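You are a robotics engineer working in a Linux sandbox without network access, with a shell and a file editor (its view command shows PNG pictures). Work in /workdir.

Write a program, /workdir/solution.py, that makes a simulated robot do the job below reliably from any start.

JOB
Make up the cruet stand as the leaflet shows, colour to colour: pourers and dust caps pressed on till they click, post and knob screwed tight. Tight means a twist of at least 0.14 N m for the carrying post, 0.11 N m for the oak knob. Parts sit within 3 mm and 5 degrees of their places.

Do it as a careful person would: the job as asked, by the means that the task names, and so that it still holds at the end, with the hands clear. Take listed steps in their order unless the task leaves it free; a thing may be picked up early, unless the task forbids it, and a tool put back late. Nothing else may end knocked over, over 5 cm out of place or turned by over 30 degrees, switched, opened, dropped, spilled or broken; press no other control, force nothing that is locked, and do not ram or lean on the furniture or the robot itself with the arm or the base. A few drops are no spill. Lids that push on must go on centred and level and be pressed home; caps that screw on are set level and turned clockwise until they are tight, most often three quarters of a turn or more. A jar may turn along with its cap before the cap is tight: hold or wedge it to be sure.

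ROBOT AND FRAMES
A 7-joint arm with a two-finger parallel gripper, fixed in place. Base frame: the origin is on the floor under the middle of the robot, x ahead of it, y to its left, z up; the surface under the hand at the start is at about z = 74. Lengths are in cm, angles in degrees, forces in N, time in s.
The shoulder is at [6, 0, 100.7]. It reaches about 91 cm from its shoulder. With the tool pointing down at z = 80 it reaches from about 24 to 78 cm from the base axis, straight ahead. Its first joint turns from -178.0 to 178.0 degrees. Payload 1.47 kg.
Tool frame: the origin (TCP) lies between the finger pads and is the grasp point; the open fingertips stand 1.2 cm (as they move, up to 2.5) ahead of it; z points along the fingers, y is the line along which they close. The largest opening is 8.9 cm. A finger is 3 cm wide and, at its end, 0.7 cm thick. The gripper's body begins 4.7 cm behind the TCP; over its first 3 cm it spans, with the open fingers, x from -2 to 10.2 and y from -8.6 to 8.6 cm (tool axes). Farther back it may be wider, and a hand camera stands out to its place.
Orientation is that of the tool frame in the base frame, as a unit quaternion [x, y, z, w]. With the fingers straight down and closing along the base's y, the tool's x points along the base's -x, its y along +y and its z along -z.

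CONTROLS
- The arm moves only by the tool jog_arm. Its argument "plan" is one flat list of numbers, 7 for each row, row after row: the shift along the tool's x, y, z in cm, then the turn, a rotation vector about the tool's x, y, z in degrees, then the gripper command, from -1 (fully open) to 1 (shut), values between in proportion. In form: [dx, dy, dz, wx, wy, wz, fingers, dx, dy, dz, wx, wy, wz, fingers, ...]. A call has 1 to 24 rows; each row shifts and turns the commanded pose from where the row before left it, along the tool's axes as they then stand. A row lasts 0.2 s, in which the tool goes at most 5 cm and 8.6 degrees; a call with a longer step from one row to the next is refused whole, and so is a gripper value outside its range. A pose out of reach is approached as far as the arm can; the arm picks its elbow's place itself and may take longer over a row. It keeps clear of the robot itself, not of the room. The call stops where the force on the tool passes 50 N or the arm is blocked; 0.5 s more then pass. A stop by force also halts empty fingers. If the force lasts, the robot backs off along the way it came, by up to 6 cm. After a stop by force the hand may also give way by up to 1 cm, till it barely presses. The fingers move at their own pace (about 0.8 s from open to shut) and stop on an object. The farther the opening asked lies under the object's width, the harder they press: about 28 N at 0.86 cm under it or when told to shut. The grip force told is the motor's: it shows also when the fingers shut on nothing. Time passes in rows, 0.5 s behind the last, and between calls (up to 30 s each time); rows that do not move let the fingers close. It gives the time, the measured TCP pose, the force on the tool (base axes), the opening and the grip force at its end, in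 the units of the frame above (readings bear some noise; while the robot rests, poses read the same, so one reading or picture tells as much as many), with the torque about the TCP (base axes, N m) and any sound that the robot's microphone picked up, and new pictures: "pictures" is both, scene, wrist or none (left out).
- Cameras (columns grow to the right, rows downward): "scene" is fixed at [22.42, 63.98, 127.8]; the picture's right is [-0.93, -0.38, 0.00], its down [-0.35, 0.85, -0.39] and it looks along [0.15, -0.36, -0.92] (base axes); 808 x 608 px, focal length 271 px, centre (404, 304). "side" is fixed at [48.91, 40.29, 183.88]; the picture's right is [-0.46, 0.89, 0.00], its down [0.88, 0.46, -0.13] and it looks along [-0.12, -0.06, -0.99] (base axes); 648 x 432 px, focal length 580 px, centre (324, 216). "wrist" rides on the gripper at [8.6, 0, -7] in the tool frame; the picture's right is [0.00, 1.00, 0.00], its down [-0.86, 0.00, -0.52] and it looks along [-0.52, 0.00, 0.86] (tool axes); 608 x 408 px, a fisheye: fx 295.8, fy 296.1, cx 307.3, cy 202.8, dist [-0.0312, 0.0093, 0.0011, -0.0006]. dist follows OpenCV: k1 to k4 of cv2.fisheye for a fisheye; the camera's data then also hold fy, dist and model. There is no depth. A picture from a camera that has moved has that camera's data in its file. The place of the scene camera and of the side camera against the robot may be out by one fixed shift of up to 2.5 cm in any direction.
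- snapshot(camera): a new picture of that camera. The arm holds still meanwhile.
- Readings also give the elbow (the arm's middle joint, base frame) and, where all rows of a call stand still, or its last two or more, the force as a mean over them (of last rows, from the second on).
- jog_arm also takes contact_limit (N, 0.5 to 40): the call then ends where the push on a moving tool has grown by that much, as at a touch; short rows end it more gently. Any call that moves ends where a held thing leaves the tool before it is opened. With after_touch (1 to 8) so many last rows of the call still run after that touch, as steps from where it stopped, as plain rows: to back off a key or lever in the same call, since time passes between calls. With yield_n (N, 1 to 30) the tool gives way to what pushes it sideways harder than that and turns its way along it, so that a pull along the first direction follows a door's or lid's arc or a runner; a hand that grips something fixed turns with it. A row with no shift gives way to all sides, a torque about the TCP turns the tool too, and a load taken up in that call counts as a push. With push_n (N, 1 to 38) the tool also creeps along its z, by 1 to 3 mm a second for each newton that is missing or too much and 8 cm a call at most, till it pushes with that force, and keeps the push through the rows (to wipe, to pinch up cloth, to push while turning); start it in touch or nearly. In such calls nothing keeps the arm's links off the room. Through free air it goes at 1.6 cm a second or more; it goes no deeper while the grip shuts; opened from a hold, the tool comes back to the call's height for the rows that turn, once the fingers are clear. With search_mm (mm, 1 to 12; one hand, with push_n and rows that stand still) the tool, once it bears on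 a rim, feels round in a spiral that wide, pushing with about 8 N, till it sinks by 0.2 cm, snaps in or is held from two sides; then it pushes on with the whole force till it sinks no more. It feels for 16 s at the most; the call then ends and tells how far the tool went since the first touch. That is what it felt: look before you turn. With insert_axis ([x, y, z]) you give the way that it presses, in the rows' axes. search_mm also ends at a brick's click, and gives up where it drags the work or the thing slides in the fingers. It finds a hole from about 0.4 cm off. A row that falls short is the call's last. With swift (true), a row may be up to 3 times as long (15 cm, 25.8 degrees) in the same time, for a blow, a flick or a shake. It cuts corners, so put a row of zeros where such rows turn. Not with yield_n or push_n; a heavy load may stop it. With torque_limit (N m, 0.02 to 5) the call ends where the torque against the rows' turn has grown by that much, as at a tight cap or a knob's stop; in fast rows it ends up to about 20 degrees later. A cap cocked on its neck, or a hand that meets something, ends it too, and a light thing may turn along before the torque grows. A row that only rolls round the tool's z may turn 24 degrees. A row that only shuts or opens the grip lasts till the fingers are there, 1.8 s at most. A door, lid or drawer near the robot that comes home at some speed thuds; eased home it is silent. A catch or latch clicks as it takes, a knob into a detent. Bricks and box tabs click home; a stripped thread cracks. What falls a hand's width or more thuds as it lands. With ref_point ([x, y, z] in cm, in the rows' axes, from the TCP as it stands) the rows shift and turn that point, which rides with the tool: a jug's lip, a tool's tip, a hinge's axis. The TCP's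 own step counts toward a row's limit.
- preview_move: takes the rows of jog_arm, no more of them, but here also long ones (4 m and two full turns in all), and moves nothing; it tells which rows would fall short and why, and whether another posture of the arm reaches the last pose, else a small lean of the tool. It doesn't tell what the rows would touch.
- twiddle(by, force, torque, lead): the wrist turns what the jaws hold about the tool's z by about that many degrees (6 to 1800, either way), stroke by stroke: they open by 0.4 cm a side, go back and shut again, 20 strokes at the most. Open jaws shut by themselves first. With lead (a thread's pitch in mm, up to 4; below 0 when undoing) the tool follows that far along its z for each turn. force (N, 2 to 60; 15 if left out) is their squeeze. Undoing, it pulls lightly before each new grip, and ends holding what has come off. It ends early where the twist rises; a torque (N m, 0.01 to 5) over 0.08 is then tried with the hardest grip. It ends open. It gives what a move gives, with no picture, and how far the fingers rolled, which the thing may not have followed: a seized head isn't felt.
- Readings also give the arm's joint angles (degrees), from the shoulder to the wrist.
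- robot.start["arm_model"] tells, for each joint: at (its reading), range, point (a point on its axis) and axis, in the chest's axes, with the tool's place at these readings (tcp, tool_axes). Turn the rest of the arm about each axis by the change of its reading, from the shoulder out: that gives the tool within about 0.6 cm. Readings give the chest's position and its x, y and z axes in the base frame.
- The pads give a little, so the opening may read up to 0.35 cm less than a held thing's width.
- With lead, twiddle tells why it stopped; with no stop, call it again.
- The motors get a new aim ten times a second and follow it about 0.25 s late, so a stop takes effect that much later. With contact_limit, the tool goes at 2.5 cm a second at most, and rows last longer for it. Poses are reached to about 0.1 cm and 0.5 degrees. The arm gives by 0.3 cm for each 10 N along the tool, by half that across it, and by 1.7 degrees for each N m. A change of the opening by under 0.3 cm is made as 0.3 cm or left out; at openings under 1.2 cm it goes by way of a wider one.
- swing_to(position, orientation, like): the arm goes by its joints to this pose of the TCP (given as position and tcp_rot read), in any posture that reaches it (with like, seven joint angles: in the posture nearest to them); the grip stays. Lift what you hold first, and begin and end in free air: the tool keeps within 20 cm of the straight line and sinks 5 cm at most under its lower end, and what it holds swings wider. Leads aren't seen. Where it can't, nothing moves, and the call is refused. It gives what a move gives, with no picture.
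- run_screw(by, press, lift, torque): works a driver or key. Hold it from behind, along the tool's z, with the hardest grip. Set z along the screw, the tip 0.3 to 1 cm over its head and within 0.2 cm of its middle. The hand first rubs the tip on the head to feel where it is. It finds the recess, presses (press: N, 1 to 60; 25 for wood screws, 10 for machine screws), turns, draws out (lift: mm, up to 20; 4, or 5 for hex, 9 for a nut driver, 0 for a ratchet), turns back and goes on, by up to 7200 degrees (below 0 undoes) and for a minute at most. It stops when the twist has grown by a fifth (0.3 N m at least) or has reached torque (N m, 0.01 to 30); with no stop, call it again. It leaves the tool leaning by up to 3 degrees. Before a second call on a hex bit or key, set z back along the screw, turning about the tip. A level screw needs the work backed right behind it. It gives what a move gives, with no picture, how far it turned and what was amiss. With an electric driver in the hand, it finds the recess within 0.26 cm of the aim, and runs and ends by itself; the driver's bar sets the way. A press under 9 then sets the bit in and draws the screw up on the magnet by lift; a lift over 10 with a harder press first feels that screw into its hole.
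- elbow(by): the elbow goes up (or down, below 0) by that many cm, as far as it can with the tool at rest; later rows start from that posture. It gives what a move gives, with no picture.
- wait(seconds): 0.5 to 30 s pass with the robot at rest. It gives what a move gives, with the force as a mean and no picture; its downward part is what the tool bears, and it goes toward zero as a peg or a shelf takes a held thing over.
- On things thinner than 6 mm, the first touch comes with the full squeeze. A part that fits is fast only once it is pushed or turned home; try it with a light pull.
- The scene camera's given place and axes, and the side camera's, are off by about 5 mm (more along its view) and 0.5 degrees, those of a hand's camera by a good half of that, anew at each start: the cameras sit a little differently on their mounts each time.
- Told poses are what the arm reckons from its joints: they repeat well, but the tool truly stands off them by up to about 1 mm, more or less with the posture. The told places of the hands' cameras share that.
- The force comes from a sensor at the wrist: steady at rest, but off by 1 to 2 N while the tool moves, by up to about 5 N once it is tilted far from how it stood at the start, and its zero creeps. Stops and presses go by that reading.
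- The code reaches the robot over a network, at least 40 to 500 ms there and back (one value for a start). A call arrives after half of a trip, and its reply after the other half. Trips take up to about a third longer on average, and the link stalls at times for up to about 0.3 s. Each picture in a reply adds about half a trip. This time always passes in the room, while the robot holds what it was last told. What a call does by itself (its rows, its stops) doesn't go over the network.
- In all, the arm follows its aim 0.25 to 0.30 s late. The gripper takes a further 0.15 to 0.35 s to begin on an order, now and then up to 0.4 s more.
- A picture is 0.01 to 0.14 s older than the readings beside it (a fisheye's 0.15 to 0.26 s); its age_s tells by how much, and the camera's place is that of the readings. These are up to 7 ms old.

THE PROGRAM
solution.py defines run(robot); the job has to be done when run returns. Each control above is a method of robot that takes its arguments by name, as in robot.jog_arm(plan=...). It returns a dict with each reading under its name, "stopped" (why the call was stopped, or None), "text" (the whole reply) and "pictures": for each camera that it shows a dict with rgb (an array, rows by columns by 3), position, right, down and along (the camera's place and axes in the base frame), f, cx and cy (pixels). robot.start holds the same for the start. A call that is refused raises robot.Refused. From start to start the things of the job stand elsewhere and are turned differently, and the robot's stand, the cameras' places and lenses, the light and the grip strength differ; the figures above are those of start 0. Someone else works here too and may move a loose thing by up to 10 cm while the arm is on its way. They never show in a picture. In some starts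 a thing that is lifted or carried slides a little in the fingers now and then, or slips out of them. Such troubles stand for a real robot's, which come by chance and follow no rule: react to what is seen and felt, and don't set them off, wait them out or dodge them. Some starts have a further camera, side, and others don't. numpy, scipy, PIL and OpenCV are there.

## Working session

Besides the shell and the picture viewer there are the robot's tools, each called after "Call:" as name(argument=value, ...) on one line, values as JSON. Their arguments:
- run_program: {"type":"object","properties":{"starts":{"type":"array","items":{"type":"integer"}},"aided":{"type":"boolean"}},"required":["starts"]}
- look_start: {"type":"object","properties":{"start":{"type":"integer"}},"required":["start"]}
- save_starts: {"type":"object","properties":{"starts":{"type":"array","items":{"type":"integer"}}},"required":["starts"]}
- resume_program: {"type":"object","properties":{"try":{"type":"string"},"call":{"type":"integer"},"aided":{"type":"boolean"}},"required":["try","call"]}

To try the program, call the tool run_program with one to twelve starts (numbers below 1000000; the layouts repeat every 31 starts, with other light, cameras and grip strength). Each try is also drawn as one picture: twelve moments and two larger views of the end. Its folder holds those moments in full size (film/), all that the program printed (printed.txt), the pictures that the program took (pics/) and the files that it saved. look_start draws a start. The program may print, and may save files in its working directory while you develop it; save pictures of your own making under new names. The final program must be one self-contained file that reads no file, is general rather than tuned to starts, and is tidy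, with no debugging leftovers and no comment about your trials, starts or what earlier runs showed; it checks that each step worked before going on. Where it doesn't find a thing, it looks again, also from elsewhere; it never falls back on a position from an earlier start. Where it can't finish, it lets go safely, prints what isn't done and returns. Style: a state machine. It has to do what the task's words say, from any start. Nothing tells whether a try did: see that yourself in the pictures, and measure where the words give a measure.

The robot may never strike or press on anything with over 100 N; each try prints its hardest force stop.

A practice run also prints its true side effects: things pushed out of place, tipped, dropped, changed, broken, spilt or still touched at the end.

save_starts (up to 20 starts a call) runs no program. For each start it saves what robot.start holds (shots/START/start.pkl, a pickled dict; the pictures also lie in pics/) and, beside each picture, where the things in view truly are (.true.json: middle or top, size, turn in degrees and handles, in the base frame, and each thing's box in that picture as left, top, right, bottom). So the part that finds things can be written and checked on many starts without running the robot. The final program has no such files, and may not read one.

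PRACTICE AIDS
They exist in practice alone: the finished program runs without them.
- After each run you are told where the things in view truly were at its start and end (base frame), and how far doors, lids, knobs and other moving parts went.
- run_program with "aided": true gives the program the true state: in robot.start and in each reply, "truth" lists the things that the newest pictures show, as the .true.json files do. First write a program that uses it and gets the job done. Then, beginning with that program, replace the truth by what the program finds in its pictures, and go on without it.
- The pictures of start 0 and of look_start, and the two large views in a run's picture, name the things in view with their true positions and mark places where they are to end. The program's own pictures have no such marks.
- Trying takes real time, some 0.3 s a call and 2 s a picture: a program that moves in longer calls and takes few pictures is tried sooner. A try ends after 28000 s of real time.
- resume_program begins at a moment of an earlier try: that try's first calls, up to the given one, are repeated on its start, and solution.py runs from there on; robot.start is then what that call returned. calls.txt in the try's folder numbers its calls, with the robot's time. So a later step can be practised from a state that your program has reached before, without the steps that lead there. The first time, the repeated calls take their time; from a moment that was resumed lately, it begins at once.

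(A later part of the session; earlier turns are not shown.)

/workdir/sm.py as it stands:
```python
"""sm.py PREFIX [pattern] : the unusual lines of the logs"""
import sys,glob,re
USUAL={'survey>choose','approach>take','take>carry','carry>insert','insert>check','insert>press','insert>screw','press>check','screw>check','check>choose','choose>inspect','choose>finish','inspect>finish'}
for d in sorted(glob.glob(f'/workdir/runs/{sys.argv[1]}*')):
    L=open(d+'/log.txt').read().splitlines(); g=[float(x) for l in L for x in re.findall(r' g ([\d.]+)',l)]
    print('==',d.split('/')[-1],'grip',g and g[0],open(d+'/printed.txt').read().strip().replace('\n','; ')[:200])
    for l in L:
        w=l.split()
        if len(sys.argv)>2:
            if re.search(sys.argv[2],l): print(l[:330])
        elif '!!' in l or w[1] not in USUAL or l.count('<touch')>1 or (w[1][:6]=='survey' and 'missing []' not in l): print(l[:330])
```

Call:
run_program(starts=[9,10,11,12,13,14,15,16,17,18,19,20], aided=true)

```text
start 9: the program ran to its end; ended at 889 s after 292 calls; force stops 0; side effects: none; picture: runs/019_start9/film.png
truly, at the start (base frame, cm): marble cruet base middle [1.8, 54.2, 76.1], turned 8.0 degrees; olive oil cruet middle [-24.8, 59.5, 80.9], turned 141.0 degrees; cork drip collar middle [37.8, 48.3, 74.5], turned -118.0 degrees; sunflower oil cruet middle [-36.7, 41.8, 80.9], turned -116.0 degrees; cork drip collar middle [45.3, 44.6, 74.5], turned 86.0 degrees; wine vinegar cruet middle [-12.7, 43.3, 80.9], turned 90.0 degrees; cork drip collar middle [2.4, 33.5, 74.5], turned -2.0 degrees; rice vinegar cruet middle [-11.7, 36.1, 80.9], turned 155.0 degrees; cork drip collar middle [12.1, 30.1, 74.5], turned 143.0 degrees; carrying post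 middle [36.0, 59.6, 84.7], turned -92.0 degrees; green pourer middle [21.7, 60.1, 79.0], turned -2.0 degrees; green dust cap middle [50.0, 45.4, 74.9], turned -55.0 degrees; yellow pourer middle [30.7, 59.8, 79.0], turned -2.0 degrees; yellow dust cap middle [12.8, 39.2, 74.9], turned 31.0 degrees; red pourer middle [17.2, 60.3, 79.0], turned -2.0 degrees; red dust cap middle [14.3, 43.2, 74.9], turned 68.0 degrees
truly, at the end (base frame, cm): marble cruet base middle [1.8, 54.2, 76.1], turned 8.0 degrees; olive oil cruet middle [-3.6, 58.3, 82.1], turned 123.0 degrees; cork drip collar middle [5.8, 59.5, 86.9], turned -85.0 degrees; sunflower oil cruet middle [5.8, 59.5, 82.1], turned -171.0 degrees; cork drip collar middle [-3.5, 58.3, 86.9], turned 176.0 degrees; wine vinegar cruet middle [-2.2, 48.9, 82.1], turned 66.0 degrees; cork drip collar middle [7.1, 50.3, 86.9], turned 9.0 degrees; rice vinegar cruet middle [7.1, 50.3, 82.1], turned 127.0 degrees; cork drip collar middle [-2.2, 48.9, 86.9], turned 154.0 degrees; carrying post middle [1.8, 54.2, 87.0], turned -62.0 degrees; green pourer middle [-3.6, 58.3, 90.8], turned 113.0 degrees; green dust cap middle [-3.6, 58.3, 93.9], turned -2.0 degrees; yellow pourer middle [5.8, 59.5, 90.8], turned 82.0 degrees; yellow dust cap middle [5.8, 59.5, 93.9], turned 52.0 degrees; red pourer middle [-2.2, 48.9, 90.8], turned 10.0 degrees; red dust cap middle [-2.2, 48.9, 93.9], turned 79.0 degrees

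start 10: the program ran to its end; ended at 433 s after 117 calls; force stops 0; side effects: none; picture: runs/019_start10/film.png
truly, at the start (base frame, cm): marble cruet base middle [38.8, 43.6, 76.1], turned 41.0 degrees; olive oil cruet middle [31.0, 75.9, 80.9], turned 137.0 degrees; cork drip collar middle [30.0, 29.3, 74.5], turned 84.0 degrees; sunflower oil cruet middle [2.4, 53.9, 80.9], turned 115.0 degrees; cork drip collar middle [50.4, 16.0, 74.5], turned -155.0 degrees; wine vinegar cruet middle [19.9, 60.3, 80.9], turned 103.0 degrees; cork drip collar middle [34.2, 17.9, 74.5], turned 142.0 degrees; rice vinegar cruet middle [31.8, 64.7, 80.9], turned -37.0 degrees; cork drip collar middle [64.1, 9.7, 74.5], turned 73.0 degrees; carrying post middle [68.1, 22.3, 84.7], turned -145.0 degrees; green pourer middle [59.8, 33.9, 79.0], turned -55.0 degrees; green dust cap middle [41.6, 6.8, 74.9], turned -24.0 degrees; yellow pourer middle [65.0, 26.6, 79.0], turned -55.0 degrees; yellow dust cap middle [20.9, 49.7, 74.9], turned 163.0 degrees; red pourer middle [57.2, 37.6, 79.0], turned -55.0 degrees; red dust cap middle [45.6, 21.9, 74.9], turned -99.0 degrees
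truly, at the end (base frame, cm): marble cruet base middle [38.8, 43.6, 76.1], turned 41.0 degrees; olive oil cruet middle [31.0, 75.9, 80.9], turned 137.0 degrees; cork drip collar middle [30.0, 29.3, 74.5], turned 84.0 degrees; sunflower oil cruet middle [39.1, 50.3, 82.1], turned 78.0 degrees; cork drip collar middle [50.4, 16.0, 74.5], turned -155.0 degrees; wine vinegar cruet middle [38.2, 37.0, 82.1], turned 76.0 degrees; cork drip collar middle [34.2, 17.9, 74.5], turned 142.0 degrees; rice vinegar cruet middle [45.3, 43.1, 82.1], turned -97.0 degrees; cork drip collar middle [64.1, 9.7, 74.5], turned 73.0 degrees; carrying post middle [38.8, 43.6, 87.0], turned -109.0 degrees; green pourer middle [59.8, 33.9, 79.0], turned -55.0 degrees; green dust cap middle [41.6, 6.8, 74.9], turned -24.0 degrees; yellow pourer middle [65.0, 26.6, 79.0], turned -55.0 degrees; yellow dust cap middle [20.9, 49.7, 74.9], turned 163.0 degrees; red pourer middle [57.2, 37.6, 79.0], turned -55.0 degrees; red dust cap middle [45.6, 21.9, 74.9], turned -99.0 degrees
Stopping: cruet (green): too many goes to find it
Not done: cruet (green)
Not done: collar (blue)
Not done: collar (red)
Not done: collar (yellow)
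Not done: collar (green)
Not done: pourer (blue)
Not done: pourer (red)
Not done: pourer (yellow)
Not done: pourer (green)
Not done: cap (blue)
Not done: cap (red)
Not done: cap (yellow)
Not done: cap (green)
Not done: knob

start 11: the program ran to its end; ended at 1068 s after 289 calls; force stops 0; side effects: none; picture: runs/019_start11/film.png
truly, at the start (base frame, cm): marble cruet base middle [41.8, 10.5, 76.1], turned -94.0 degrees; olive oil cruet middle [37.8, 32.8, 80.9], turned 122.0 degrees; cork drip collar middle [31.5, -10.3, 74.5], turned -147.0 degrees; sunflower oil cruet middle [58.9, 11.9, 80.9], turned 59.0 degrees; cork drip collar middle [38.9, -40.2, 74.5], turned 72.0 degrees; wine vinegar cruet middle [63.7, 31.0, 80.9], turned -105.0 degrees; cork drip collar middle [52.3, -26.6, 74.5], turned 95.0 degrees; rice vinegar cruet middle [29.7, 32.7, 80.9], turned -101.0 degrees; cork drip collar middle [34.7, -19.6, 74.5], turned 101.0 degrees; carrying post middle [65.1, -27.2, 84.7], turned -172.0 degrees; green pourer middle [63.0, -13.1, 79.0], turned -82.0 degrees; green dust cap middle [47.7, -40.5, 74.9], turned 16.0 degrees; yellow pourer middle [64.3, -22.0, 79.0], turned -82.0 degrees; yellow dust cap middle [47.2, -5.8, 74.9], turned 127.0 degrees; red pourer middle [62.4, -8.6, 79.0], turned -82.0 degrees; red dust cap middle [52.7, -5.8, 74.9], turned -158.0 degrees
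truly, at the end (base frame, cm): marble cruet base middle [41.8, 10.5, 76.1], turned -94.0 degrees; olive oil cruet middle [46.9, 14.9, 82.1], turned 95.0 degrees; cork drip collar middle [36.8, 6.3, 86.9], turned -124.0 degrees; sunflower oil cruet middle [46.2, 5.6, 82.1], turned 24.0 degrees; cork drip collar middle [47.0, 14.9, 86.9], turned 142.0 degrees; wine vinegar cruet middle [37.5, 15.7, 82.1], turned -147.0 degrees; cork drip collar middle [46.3, 5.6, 86.9], turned 103.0 degrees; rice vinegar cruet middle [36.8, 6.3, 82.1], turned -153.0 degrees; cork drip collar middle [37.6, 15.7, 86.9], turned 160.0 degrees; carrying post middle [41.8, 10.5, 87.0], turned -132.0 degrees; green pourer middle [46.9, 14.9, 90.8], turned 20.0 degrees; green dust cap middle [46.9, 14.9, 93.9], turned 80.0 degrees; yellow pourer middle [46.2, 5.6, 90.8], turned -24.0 degrees; yellow dust cap middle [46.2, 5.6, 93.9], turned 134.0 degrees; red pourer middle [37.5, 15.7, 90.8], turned -75.0 degrees; red dust cap middle [37.5, 15.7, 93.9], turned -155.0 degrees

start 12: the program ran to its end; ended at 487 s after 165 calls; force stops 0; side effects: none; picture: runs/019_start12/film.png
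truly, at the start (base frame, cm): marble cruet base middle [50.6, 36.4, 76.1], turned -76.0 degrees; olive oil cruet middle [38.3, 52.9, 80.9], turned 99.0 degrees; cork drip collar middle [39.5, -7.1, 74.5], turned -100.0 degrees; sunflower oil cruet middle [57.2, 66.1, 80.9], turned 106.0 degrees; cork drip collar middle [30.8, 24.0, 74.5], turned 45.0 degrees; wine vinegar cruet middle [32.9, 62.4, 80.9], turned 126.0 degrees; cork drip collar middle [31.1, 10.8, 74.5], turned -86.0 degrees; rice vinegar cruet middle [35.1, 41.0, 80.9], turned 170.0 degrees; cork drip collar middle [72.7, 2.0, 74.5], turned 178.0 degrees; carrying post middle [54.3, -1.0, 84.7], turned 164.0 degrees; green pourer middle [58.2, 12.7, 79.0], turned -106.0 degrees; green dust cap middle [48.4, 19.4, 74.9], turned 57.0 degrees; yellow pourer middle [55.7, 4.1, 79.0], turned -106.0 degrees; yellow dust cap middle [37.0, 27.8, 74.9], turned 4.0 degrees; red pourer middle [59.4, 17.1, 79.0], turned -106.0 degrees; red dust cap middle [39.0, 10.1, 74.9], turned 92.0 degrees
truly, at the end (base frame, cm): marble cruet base middle [50.6, 36.4, 76.1], turned -76.0 degrees; olive oil cruet middle [54.0, 42.0, 82.1], turned 84.0 degrees; cork drip collar middle [39.5, -7.1, 74.5], turned -100.0 degrees; sunflower oil cruet middle [67.8, 37.6, 76.4], turned 0.0 degrees; cork drip collar middle [30.8, 24.0, 74.5], turned 45.0 degrees; wine vinegar cruet middle [45.0, 39.9, 82.1], turned 65.0 degrees; cork drip collar middle [31.1, 10.8, 74.5], turned -86.0 degrees; rice vinegar cruet middle [47.2, 30.7, 82.1], turned 133.0 degrees; cork drip collar middle [72.7, 2.0, 74.5], turned 178.0 degrees; carrying post middle [50.6, 36.4, 87.0], turned -153.0 degrees; green pourer middle [58.2, 12.7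, 79.0], turned -106.0 degrees; green dust cap middle [48.4, 19.4, 74.9], turned 57.0 degrees; yellow pourer middle [55.7, 4.1, 79.0], turned -106.0 degrees; yellow dust cap middle [37.0, 27.8, 74.9], turned 4.0 degrees; red pourer middle [59.4, 17.1, 79.0], turned -106.0 degrees; red dust cap middle [39.0, 10.1, 74.9], turned 92.0 degrees
Stopping: cruet (yellow) doesn't go in
Not done: cruet (yellow)
Not done: collar (blue)
Not done: collar (red)
Not done: collar (yellow)
Not done: collar (green)
Not done: pourer (blue)
Not done: pourer (red)
Not done: pourer (yellow)
Not done: pourer (green)
Not done: cap (blue)
Not done: cap (red)
Not done: cap (yellow)
Not done: cap (green)
Not done: knob

start 13: the program ran to its end; ended at 913 s after 298 calls; force stops 0; side effects: none; picture: runs/019_start13/film.png
truly, at the start (base frame, cm): marble cruet base middle [4.1, 60.8, 76.1], turned -5.0 degrees; olive oil cruet middle [-16.2, 59.7, 80.9], turned -32.0 degrees; cork drip collar middle [23.7, 33.1, 74.5], turned 107.0 degrees; sunflower oil cruet middle [11.9, 41.4, 80.9], turned 135.0 degrees; cork drip collar middle [26.4, 46.4, 74.5], turned -172.0 degrees; wine vinegar cruet middle [-11.8, 48.7, 80.9], turned 87.0 degrees; cork drip collar middle [28.8, 55.0, 74.5], turned 73.0 degrees; rice vinegar cruet middle [-23.3, 45.4, 80.9], turned 19.0 degrees; cork drip collar middle [35.1, 41.7, 74.5], turned -154.0 degrees; carrying post middle [37.3, 62.5, 84.7], turned -90.0 degrees; green pourer middle [23.0, 62.5, 79.0], turned 0.0 degrees; green dust cap middle [-5.0, 48.4, 74.9], turned -63.0 degrees; yellow pourer middle [32.0, 62.5, 79.0], turned 0.0 degrees; yellow dust cap middle [19.7, 49.0, 74.9], turned 175.0 degrees; red pourer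 middle [18.5, 62.5, 79.0], turned 0.0 degrees; red dust cap middle [28.7, 69.2, 74.9], turned -86.0 degrees
truly, at the end (base frame, cm): marble cruet base middle [4.1, 60.8, 76.1], turned -5.0 degrees; olive oil cruet middle [-0.2, 65.9, 82.1], turned -47.0 degrees; cork drip collar middle [9.3, 65.1, 86.9], turned 112.0 degrees; sunflower oil cruet middle [9.3, 65.1, 82.1], turned 121.0 degrees; cork drip collar middle [-1.0, 56.6, 86.9], turned -131.0 degrees; wine vinegar cruet middle [-1.0, 56.5, 82.1], turned 53.0 degrees; cork drip collar middle [8.3, 55.8, 86.9], turned 112.0 degrees; rice vinegar cruet middle [8.3, 55.7, 82.1], turned -16.0 degrees; cork drip collar middle [-0.2, 65.9, 86.9], turned -114.0 degrees; carrying post middle [4.1, 60.8, 87.0], turned -66.0 degrees; green pourer middle [-0.2, 65.9, 90.8], turned 90.0 degrees; green dust cap middle [-0.2, 65.9, 93.9], turned -47.0 degrees; yellow pourer middle [9.3, 65.1, 90.8], turned 71.0 degrees; yellow dust cap middle [9.3, 65.1, 93.9], turned -172.0 degrees; red pourer middle [-1.0, 56.5, 90.8], turned 47.0 degrees; red dust cap middle [-1.0, 56.5, 93.9], turned -60.0 degrees

start 14: the program ran to its end; ended at 892 s after 291 calls; force stops 0; side effects: none; picture: runs/019_start14/film.png
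truly, at the start (base frame, cm): marble cruet base middle [2.4, 50.8, 76.1], turned -2.0 degrees; olive oil cruet middle [-33.6, 45.0, 80.9], turned -62.0 degrees; cork drip collar middle [3.0, 69.5, 74.5], turned 175.0 degrees; sunflower oil cruet middle [-13.8, 43.1, 80.9], turned 62.0 degrees; cork drip collar middle [24.2, 43.9, 74.5], turned 133.0 degrees; wine vinegar cruet middle [-22.5, 37.1, 80.9], turned -54.0 degrees; cork drip collar middle [44.5, 48.8, 74.5], turned -60.0 degrees; rice vinegar cruet middle [-40.2, 54.7, 80.9], turned -134.0 degrees; cork drip collar middle [25.2, 69.3, 74.5], turned 90.0 degrees; carrying post middle [35.4, 62.4, 84.7], turned -91.0 degrees; green pourer middle [21.2, 62.7, 79.0], turned -1.0 degrees; green dust cap middle [48.2, 63.5, 74.9], turned -129.0 degrees; yellow pourer middle [30.1, 62.5, 79.0], turned -1.0 degrees; yellow dust cap middle [36.2, 39.9, 74.9], turned -66.0 degrees; red pourer middle [16.7, 62.8, 79.0], turned -1.0 degrees; red dust cap middle [-1.1, 64.4, 74.9], turned 17.0 degrees
truly, at the end (base frame, cm): marble cruet base middle [2.4, 50.8, 76.1], turned -2.0 degrees; olive oil cruet middle [-2.1, 55.7, 82.1], turned -85.0 degrees; cork drip collar middle [6.8, 45.8, 86.9], turned 134.0 degrees; sunflower oil cruet middle [7.3, 55.3, 82.1], turned 16.0 degrees; cork drip collar middle [-2.4, 46.3, 86.9], turned 146.0 degrees; wine vinegar cruet middle [-2.5, 46.3, 82.1], turned -101.0 degrees; cork drip collar middle [-2.0, 55.8, 86.9], turned -15.0 degrees; rice vinegar cruet middle [6.9, 45.8, 82.1], turned -176.0 degrees; cork drip collar middle [7.3, 55.4, 86.9], turned 84.0 degrees; carrying post middle [2.4, 50.8, 87.0], turned -63.0 degrees; green pourer middle [-2.1, 55.7, 90.8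], turned 101.0 degrees; green dust cap middle [-2.1, 55.7, 93.9], turned -88.0 degrees; yellow pourer middle [7.3, 55.3, 90.8], turned 69.0 degrees; yellow dust cap middle [7.3, 55.3, 93.9], turned -30.0 degrees; red pourer middle [-2.5, 46.3, 90.8], turned -1.0 degrees; red dust cap middle [-2.5, 46.3, 93.9], turned -19.0 degrees

start 15: the program ran to its end; ended at 919 s after 296 calls; force stops 0; side effects: none; picture: runs/019_start15/film.png
truly, at the start (base frame, cm): marble cruet base middle [24.1, 51.1, 76.1], turned -46.0 degrees; olive oil cruet middle [40.8, 55.4, 80.9], turned 110.0 degrees; cork drip collar middle [51.3, 13.5, 74.5], turned 62.0 degrees; sunflower oil cruet middle [4.9, 57.4, 80.9], turned -115.0 degrees; cork drip collar middle [46.9, 24.2, 74.5], turned -122.0 degrees; wine vinegar cruet middle [19.1, 73.1, 80.9], turned 126.0 degrees; cork drip collar middle [20.5, 35.5, 74.5], turned -6.0 degrees; rice vinegar cruet middle [5.6, 42.6, 80.9], turned 164.0 degrees; cork drip collar middle [69.0, 50.6, 74.5], turned -178.0 degrees; carrying post middle [56.4, 32.0, 84.7], turned -135.0 degrees; green pourer middle [46.3, 42.1, 79.0], turned -45.0 degrees; green dust cap middle [29.6, 21.3, 74.9], turned -66.0 degrees; yellow pourer middle [52.7, 35.7, 79.0], turned -45.0 degrees; yellow dust cap middle [26.2, 33.4, 74.9], turned -95.0 degrees; red pourer middle [43.1, 45.3, 79.0], turned -45.0 degrees; red dust cap middle [31.1, 33.0, 74.9], turned -145.0 degrees
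truly, at the end (base frame, cm): marble cruet base middle [24.1, 51.1, 76.1], turned -46.0 degrees; olive oil cruet middle [24.2, 57.8, 82.1], turned 124.0 degrees; cork drip collar middle [30.8, 51.1, 86.9], turned 69.0 degrees; sunflower oil cruet middle [30.9, 51.1, 82.1], turned -179.0 degrees; cork drip collar middle [17.4, 51.2, 86.9], turned -115.0 degrees; wine vinegar cruet middle [17.4, 51.2, 82.1], turned 93.0 degrees; cork drip collar middle [24.1, 44.4, 86.9], turned 13.0 degrees; rice vinegar cruet middle [24.1, 44.5, 82.1], turned 122.0 degrees; cork drip collar middle [24.2, 57.7, 86.9], turned 126.0 degrees; carrying post middle [24.1, 51.1, 87.0], turned -88.0 degrees; green pourer middle [24.2, 57.8, 90.8], turned -59.0 degrees; green dust cap middle [24.2, 57.8, 93.9], turned -36.0 degrees; yellow pourer middle [30.9, 51.1, 90.8], turned 20.0 degrees; yellow dust cap middle [30.9, 51.1, 93.9], turned -110.0 degrees; red pourer middle [17.4, 51.2, 90.8], turned -58.0 degrees; red dust cap middle [17.4, 51.2, 93.9], turned -120.0 degrees

start 16: the program ran to its end; ended at 885 s after 278 calls; force stops 0; side effects: none; picture: runs/019_start16/film.png
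truly, at the start (base frame, cm): marble cruet base middle [46.1, 6.4, 76.1], turned -167.0 degrees; olive oil cruet middle [62.2, 19.1, 80.9], turned 151.0 degrees; cork drip collar middle [58.0, -40.7, 74.5], turned -62.0 degrees; sunflower oil cruet middle [34.0, 37.6, 80.9], turned -168.0 degrees; cork drip collar middle [29.5, 0.4, 74.5], turned -165.0 degrees; wine vinegar cruet middle [52.1, 26.0, 80.9], turned -4.0 degrees; cork drip collar middle [77.4, -19.3, 74.5], turned -172.0 degrees; rice vinegar cruet middle [36.7, 25.8, 80.9], turned 84.0 degrees; cork drip collar middle [46.9, -20.8, 74.5], turned -112.0 degrees; carrying post middle [57.6, -27.1, 84.7], turned -177.0 degrees; green pourer middle [56.8, -12.8, 79.0], turned -87.0 degrees; green dust cap middle [44.2, -7.8, 74.9], turned -124.0 degrees; yellow pourer middle [57.3, -21.8, 79.0], turned -87.0 degrees; yellow dust cap middle [63.8, -9.0, 74.9], turned -157.0 degrees; red pourer middle [56.6, -8.3, 79.0], turned -87.0 degrees; red dust cap middle [60.1, 2.9, 74.9], turned 12.0 degrees
truly, at the end (base frame, cm): marble cruet base middle [46.1, 6.4, 76.1], turned -167.0 degrees; olive oil cruet middle [51.9, 2.8, 82.1], turned 126.0 degrees; cork drip collar middle [51.8, 2.8, 86.9], turned -30.0 degrees; sunflower oil cruet middle [42.7, 0.7, 82.1], turned 159.0 degrees; cork drip collar middle [40.4, 9.7, 86.9], turned -121.0 degrees; wine vinegar cruet middle [49.7, 12.0, 82.1], turned -8.0 degrees; cork drip collar middle [42.6, 0.7, 86.9], turned -156.0 degrees; rice vinegar cruet middle [40.4, 9.8, 82.1], turned 51.0 degrees; cork drip collar middle [49.6, 12.0, 86.9], turned -39.0 degrees; carrying post middle [46.1, 6.4, 87.0], turned -149.0 degrees; green pourer middle [51.9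, 2.8, 90.8], turned 0.0 degrees; green dust cap middle [51.9, 2.8, 93.9], turned -78.0 degrees; yellow pourer middle [42.7, 0.7, 90.8], turned -62.0 degrees; yellow dust cap middle [42.7, 0.7, 93.9], turned -147.0 degrees; red pourer middle [49.7, 12.0, 90.8], turned -62.0 degrees; red dust cap middle [49.7, 12.0, 93.9], turned 25.0 degrees

start 17: the program ran to its end; ended at 72 s after 26 calls; force stops 0; side effects: none; picture: runs/019_start17/film.png
truly, at the start (base frame, cm): marble cruet base middle [5.7, 55.7, 76.1], turned -104.0 degrees; olive oil cruet middle [-30.1, 61.0, 80.9], turned 118.0 degrees; cork drip collar middle [12.5, 40.7, 74.5], turned -124.0 degrees; sunflower oil cruet middle [-19.2, 40.9, 80.9], turned 7.0 degrees; cork drip collar middle [30.1, 46.2, 74.5], turned -172.0 degrees; wine vinegar cruet middle [-34.9, 47.9, 80.9], turned -139.0 degrees; cork drip collar middle [37.2, 45.3, 74.5], turned 40.0 degrees; rice vinegar cruet middle [-17.5, 52.0, 80.9], turned -103.0 degrees; cork drip collar middle [32.6, 35.5, 74.5], turned 120.0 degrees; carrying post middle [43.6, 63.8, 84.7], turned -87.0 degrees; green pourer middle [29.4, 63.0, 79.0], turned 3.0 degrees; green dust cap middle [33.9, 53.4, 74.9], turned 7.0 degrees; yellow pourer middle [38.4, 63.5, 79.0], turned 3.0 degrees; yellow dust cap middle [19.2, 61.0, 74.9], turned 155.0 degrees; red pourer middle [24.9, 62.8, 79.0], turned 3.0 degrees; red dust cap middle [46.5, 43.8, 74.9], turned -67.0 degrees
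truly, at the end (base frame, cm): marble cruet base middle [5.7, 55.7, 76.1], turned -104.0 degrees; olive oil cruet middle [-30.1, 61.0, 80.9], turned 118.0 degrees; cork drip collar middle [12.5, 40.7, 74.5], turned -124.0 degrees; sunflower oil cruet middle [-19.2, 40.9, 80.9], turned 7.0 degrees; cork drip collar middle [30.1, 46.2, 74.5], turned -172.0 degrees; wine vinegar cruet middle [-34.9, 47.9, 80.9], turned -139.0 degrees; cork drip collar middle [37.2, 45.3, 74.5], turned 40.0 degrees; rice vinegar cruet middle [-17.5, 52.0, 80.9], turned -103.0 degrees; cork drip collar middle [32.6, 35.5, 74.5], turned 120.0 degrees; carrying post middle [43.6, 63.8, 84.7], turned -97.0 degrees; green pourer middle [29.4, 63.0, 79.0], turned 3.0 degrees; green dust cap middle [33.9, 53.4, 74.9], turned 7.0 degrees; yellow pourer middle [38.3, 63.5, 79.0], turned 3.0 degrees; yellow dust cap middle [19.2, 61.0, 74.9], turned 155.0 degrees; red pourer middle [24.9, 62.8, 79.0], turned 3.0 degrees; red dust cap middle [46.5, 43.8, 74.9], turned -67.0 degrees
Stopping: no clear way for post
Not done: post
Not done: cruet (blue)
Not done: cruet (red)
Not done: cruet (yellow)
Not done: cruet (green)
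Not done: collar (blue)
Not done: collar (red)
Not done: collar (yellow)
Not done: collar (green)
Not done: pourer (blue)
Not done: pourer (red)
Not done: pourer (yellow)
Not done: pourer (green)
Not done: cap (blue)
Not done: cap (red)
Not done: cap (yellow)
Not done: cap (green)
Not done: knob

start 18: the program ran to its end; ended at 881 s after 285 calls; force stops 0; side effects: none; picture: runs/019_start18/film.png
truly, at the start (base frame, cm): marble cruet base middle [3.1, 48.2, 76.1], turned -13.0 degrees; olive oil cruet middle [-20.2, 31.5, 80.9], turned -96.0 degrees; cork drip collar middle [42.7, 46.2, 74.5], turned 2.0 degrees; sunflower oil cruet middle [-14.2, 43.8, 80.9], turned 103.0 degrees; cork drip collar middle [4.0, 30.5, 74.5], turned 141.0 degrees; wine vinegar cruet middle [-13.9, 52.4, 80.9], turned 98.0 degrees; cork drip collar middle [22.4, 31.8, 74.5], turned -17.0 degrees; rice vinegar cruet middle [-21.5, 58.7, 80.9], turned 114.0 degrees; cork drip collar middle [22.5, 43.4, 74.5], turned 23.0 degrees; carrying post middle [41.3, 56.3, 84.7], turned -100.0 degrees; green pourer middle [27.2, 58.7, 79.0], turned -10.0 degrees; green dust cap middle [14.1, 34.0, 74.9], turned 154.0 degrees; yellow pourer middle [36.1, 57.2, 79.0], turned -10.0 degrees; yellow dust cap middle [38.7, 28.4, 74.9], turned 84.0 degrees; red pourer middle [22.8, 59.5, 79.0], turned -10.0 degrees; red dust cap middle [16.5, 42.1, 74.9], turned -174.0 degrees
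truly, at the end (base frame, cm): marble cruet base middle [3.1, 48.2, 76.1], turned -13.0 degrees; olive oil cruet middle [-0.5, 54.0, 82.1], turned -128.0 degrees; cork drip collar middle [-0.4, 54.0, 86.9], turned 48.0 degrees; sunflower oil cruet middle [8.7, 51.7, 82.1], turned 55.0 degrees; cork drip collar middle [-2.4, 44.8, 86.9], turned 178.0 degrees; wine vinegar cruet middle [-2.4, 44.8, 82.1], turned 168.0 degrees; cork drip collar middle [8.7, 51.7, 86.9], turned -23.0 degrees; rice vinegar cruet middle [6.5, 42.7, 82.1], turned 87.0 degrees; cork drip collar middle [6.6, 42.7, 86.9], turned 54.0 degrees; carrying post middle [3.1, 48.2, 87.0], turned -63.0 degrees; green pourer middle [-0.5, 54.0, 90.8], turned 97.0 degrees; green dust cap middle [-0.5, 54.0, 93.9], turned 175.0 degrees; yellow pourer middle [8.7, 51.7, 90.8], turned 66.0 degrees; yellow dust cap middle [8.7, 51.7, 93.9], turned 120.0 degrees; red pourer middle [-2.4, 44.8, 90.8], turned -22.0 degrees; red dust cap middle [-2.4, 44.8, 93.9], turned -139.0 degrees

start 19: the program ran to its end; ended at 908 s after 289 calls; force stops 0; side effects: none; picture: runs/019_start19/film.png
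truly, at the start (base frame, cm): marble cruet base middle [49.4, 21.2, 76.1], turned -89.0 degrees; olive oil cruet middle [32.6, 31.4, 80.9], turned -106.0 degrees; cork drip collar middle [44.6, -2.1, 74.5], turned 161.0 degrees; sunflower oil cruet middle [30.8, 17.7, 80.9], turned -146.0 degrees; cork drip collar middle [34.5, 2.3, 74.5], turned 60.0 degrees; wine vinegar cruet middle [52.2, 37.7, 80.9], turned 95.0 degrees; cork drip collar middle [33.2, -20.6, 74.5], turned -86.0 degrees; rice vinegar cruet middle [64.2, 29.8, 80.9], turned -137.0 degrees; cork drip collar middle [52.7, -25.9, 74.5], turned -38.0 degrees; carrying post middle [65.2, -20.0, 84.7], turned -178.0 degrees; green pourer middle [64.6, -5.7, 79.0], turned -88.0 degrees; green dust cap middle [49.7, 5.8, 74.9], turned 144.0 degrees; yellow pourer middle [64.9, -14.7, 79.0], turned -88.0 degrees; yellow dust cap middle [61.7, -29.1, 74.9], turned 30.0 degrees; red pourer middle [64.4, -1.2, 79.0], turned -88.0 degrees; red dust cap middle [38.6, -9.5, 74.9], turned -4.0 degrees
truly, at the end (base frame, cm): marble cruet base middle [49.4, 21.2, 76.1], turned -89.0 degrees; olive oil cruet middle [54.0, 25.9, 82.1], turned -127.0 degrees; cork drip collar middle [44.6, 25.7, 86.9], turned 158.0 degrees; sunflower oil cruet middle [54.1, 16.4, 82.1], turned 158.0 degrees; cork drip collar middle [44.8, 16.3, 86.9], turned 57.0 degrees; wine vinegar cruet middle [44.6, 25.7, 82.1], turned 50.0 degrees; cork drip collar middle [54.1, 16.4, 86.9], turned -70.0 degrees; rice vinegar cruet middle [44.8, 16.4, 82.1], turned -161.0 degrees; cork drip collar middle [54.1, 26.0, 86.9], turned 19.0 degrees; carrying post middle [49.4, 21.2, 87.0], turned -132.0 degrees; green pourer middle [54.0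, 25.9, 90.8], turned 25.0 degrees; green dust cap middle [54.0, 25.9, 93.9], turned 166.0 degrees; yellow pourer middle [54.1, 16.4, 90.8], turned -86.0 degrees; yellow dust cap middle [54.1, 16.4, 93.9], turned 67.0 degrees; red pourer middle [44.6, 25.7, 90.8], turned -54.0 degrees; red dust cap middle [44.6, 25.7, 93.9], turned 17.0 degrees

start 20: the program ran to its end; ended at 1020 s after 284 calls; force stops 0; side effects: none; picture: runs/019_start20/film.png
truly, at the start (base frame, cm): marble cruet base middle [29.3, 40.8, 76.1], turned 30.0 degrees; olive oil cruet middle [34.6, 59.5, 80.9], turned -98.0 degrees; cork drip collar middle [59.0, 1.7, 74.5], turned -89.0 degrees; sunflower oil cruet middle [10.6, 37.9, 80.9], turned -42.0 degrees; cork drip collar middle [52.5, 12.3, 74.5], turned -105.0 degrees; wine vinegar cruet middle [11.6, 57.8, 80.9], turned -66.0 degrees; cork drip collar middle [42.6, 31.2, 74.5], turned 134.0 degrees; rice vinegar cruet middle [9.6, 70.9, 80.9], turned 131.0 degrees; cork drip collar middle [39.7, 12.5, 74.5], turned 54.0 degrees; carrying post middle [69.4, 21.3, 84.7], turned -133.0 degrees; green pourer middle [58.9, 31.0, 79.0], turned -43.0 degrees; green dust cap middle [30.5, 21.0, 74.9], turned 7.0 degrees; yellow pourer middle [65.5, 24.9, 79.0], turned -43.0 degrees; yellow dust cap middle [62.3, 19.1, 74.9], turned -118.0 degrees; red pourer middle [55.6, 34.1, 79.0], turned -43.0 degrees; red dust cap middle [51.0, 21.7, 74.9], turned 51.0 degrees
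truly, at the end (base frame, cm): marble cruet base middle [29.3, 40.8, 76.1], turned 30.0 degrees; olive oil cruet middle [22.9, 42.6, 82.1], turned -93.0 degrees; cork drip collar middle [23.0, 42.6, 86.9], turned -25.0 degrees; sunflower oil cruet middle [31.0, 47.4, 82.1], turned -63.0 degrees; cork drip collar middle [31.1, 47.4, 86.9], turned -58.0 degrees; wine vinegar cruet middle [27.5, 34.4, 82.1], turned -113.0 degrees; cork drip collar middle [35.8, 39.3, 86.9], turned 157.0 degrees; rice vinegar cruet middle [35.8, 39.3, 82.1], turned 47.0 degrees; cork drip collar middle [27.6, 34.4, 86.9], turned 71.0 degrees; carrying post middle [29.3, 40.8, 87.0], turned -98.0 degrees; green pourer middle [22.9, 42.6, 90.8], turned 14.0 degrees; green dust cap middle [22.9, 42.6, 93.9], turned -6.0 degrees; yellow pourer middle [31.0, 47.4, 90.8], turned 57.0 degrees; yellow dust cap middle [31.0, 47.4, 93.9], turned -75.0 degrees; red pourer middle [27.5, 34.4, 90.8], turned -30.0 degrees; red dust cap middle [27.5, 34.4, 93.9], turned 83.0 degrees
```

```bash
cd /workdir; python sm.py 019 | sed -E 's/ +/ /g; s/w [0-9.]+ g [0-9.]+ F \[[^]]*\] //; s/<touch z([0-9.]+)>/\1/g' | grep -v 'finish>None' | cut -c1-260
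```

```text
== 019_start10 grip 22.7 Stopping: cruet (green): too many goes to find it; Not done: cruet (green); Not done: collar (blue); Not done: collar (red); Not done: collar (yellow); Not done: collar (green); Not done: pourer (blue
t300.1 approach>search cruet (green) q3 26 n1 pitch 25 twist 0.0 foot None 
t320.6 search>choose cruet (green) q3 -22 n8 
t325.9 approach>search cruet (green) q3 -5 n1 pitch 25 twist 0.0 foot None 
t345.9 search>choose cruet (green) q3 -17 n8 
t350.8 approach>search cruet (green) q3 -3 n1 pitch 25 twist 0.0 foot None 
t371.1 search>choose cruet (green) q3 -23 n8 
t378.1 approach>search cruet (green) q3 -8 n1 pitch 25 twist 0.0 foot None 
t398.1 search>choose cruet (green) q3 -20 n8 
t403.4 approach>search cruet (green) q3 -4 n1 pitch 25 twist 0.0 foot None 
t423.8 search>choose cruet (green) q3 -22 n8 
t429.2 approach>search cruet (green) q3 -7 n1 pitch 25 twist 0.0 foot None 
t429.2 search cruet (green) EXC !! Trouble('cruet (green): too many goes to find it') [30.19, 73.2, 93.92] [0.3, 0.4, 0.4] 4.09
== 019_start11 grip 27.6 
t271.7 insert>check cruet (yellow) q3 -2 n6 foot [46.05 5.68 75.2 ] err [-0.05 -0.08 -0. ] tilt 1 90.54 89.43
t321.6 carry>insert cruet (red) q3 6 n1 foot [37.61 15.57 78.79] err [-0.31 0.13 0.01] tilt 1 !! tight [0.14] loose [-0.16 -0.07 -0.11 -0.24] [0.82] aim [0. 0.] tw 40.0
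== 019_start12 grip 27.8 Stopping: cruet (yellow) doesn't go in; Not done: cruet (yellow); Not done: collar (blue); Not done: collar (red); Not done: collar (yellow); Not done: collar (green); Not done: pourer (blue); Not don
t280.5 approach>search cruet (yellow) q3 31 n1 pitch 35 twist -20.0 foot None 
t300.0 search>choose cruet (yellow) q3 -19 n8 
t305.6 approach>search cruet (yellow) q3 -10 n1 pitch 35 twist -20.0 foot None 
t324.9 search>choose cruet (yellow) q3 -15 n8 
t330.2 approach>approach cruet (yellow) q3 -2 n1 pitch 35 twist -20.0 foot [57.47 67.63 74. ] err [-0.27 -1.53 0. ] tilt 0 !!
t332.2 approach>take cruet (yellow) q3 1 n1 pitch 40 twist -20.0 foot [57.47 67.63 74. ] err [-0.27 -1.53 0. ] tilt 0 !!
t340.2 take>carry cruet (yellow) q3 1 n4 foot [57.56 67.59 75.88] err [-0.36 -1.49 0.02] tilt 1 !!
t344.9 carry>insert cruet (yellow) q3 17 n1 foot [56.11 32.99 79.05] err [-0.11 -1.49 -0.05] tilt 1 !! tight [0.] loose [0. 0. 0. 0.] [0.] aim [0. 0.] tw -50.0
t480.5 insert cruet (yellow) EXC !! Trouble("cruet (yellow) doesn't go in") [56.08, 32.71, 91.34] [-0.5, -0.5, -2.0] 2.24 91.33 91.35 91.34 91.33 91.33 91.33 91.34 91.32 91.33 91.34 91.35 91.33 91.35 <touch z91.35
== 019_start13 grip 28.3 
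t733.5 insert>screw knob q3 68 n4 foot [ 4.19 60.57 96.43] 101.04 100.34
== 019_start14 grip 27.7 
== 019_start15 grip 26.8 
t745.5 insert>screw knob q3 12 n7 foot [24.05 50.96 96.45] 100.98 100.42
== 019_start16 grip 27.9 
t82.4 insert>screw post q3 -17 n9 foot [46.13 6.29 77.23] err [-0.03 0.11 -0.03] tilt 0 97.05 96.29
t537.8 approach>take pourer (yellow) q3 -17 n2 pitch 0 twist -20.0 foot [ 57.11 -22.11 75.4 ] err [0.09 0.31 0. ] tilt 0 !!
== 019_start17 grip 27.8 Stopping: no clear way for post; Not done: post; Not done: cruet (blue); Not done: cruet (red); Not done: cruet (yellow); Not done: cruet (green); Not done: collar (blue); Not done: collar (red); Not 
t65.5 carry post EXC !! Trouble('no clear way for post') [43.39, 63.34, 97.18] [0.2, -0.2, -1.9] 2.24
== 019_start18 grip 28.0 
t79.4 insert>screw post q3 11 n8 foot [ 3.14 48.32 77.24] err [-0.04 -0.12 -0.04] tilt 0 97.08 96.26
t298.6 insert>check cruet (red) q3 97 n7 foot [-2.48 44.76 75.16] err [ 0.08 -0.06 0.04] tilt 0 90.61 89.45
== 019_start19 grip 27.6 
t686.8 approach>search knob q3 16 n1 pitch 4 twist 0.0 foot None 
t704.1 search>choose knob q3 -21 n8 
== 019_start20 grip 27.6 
t272.9 insert>check cruet (red) q3 32 n8 foot [27.63 34.39 75.22] err [-0.13 -0.09 -0.02] tilt 0 90.56 89.5
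t353.0 insert>check cruet (blue) q3 11 n9 foot [35.73 39.16 75.23] err [-0.13 0.04 -0.03] tilt 1 90.63 90.71 89.54
== 019_start9 grip 27.8 
t79.8 insert>screw post q3 5 n8 foot [ 1.85 54.21 77.23] err [-0.05 -0.01 -0.03] tilt 0 97.01 96.24
t713.9 insert>screw knob q3 78 n4 foot [ 1.82 54.1 96.45] 100.96 100.35
```

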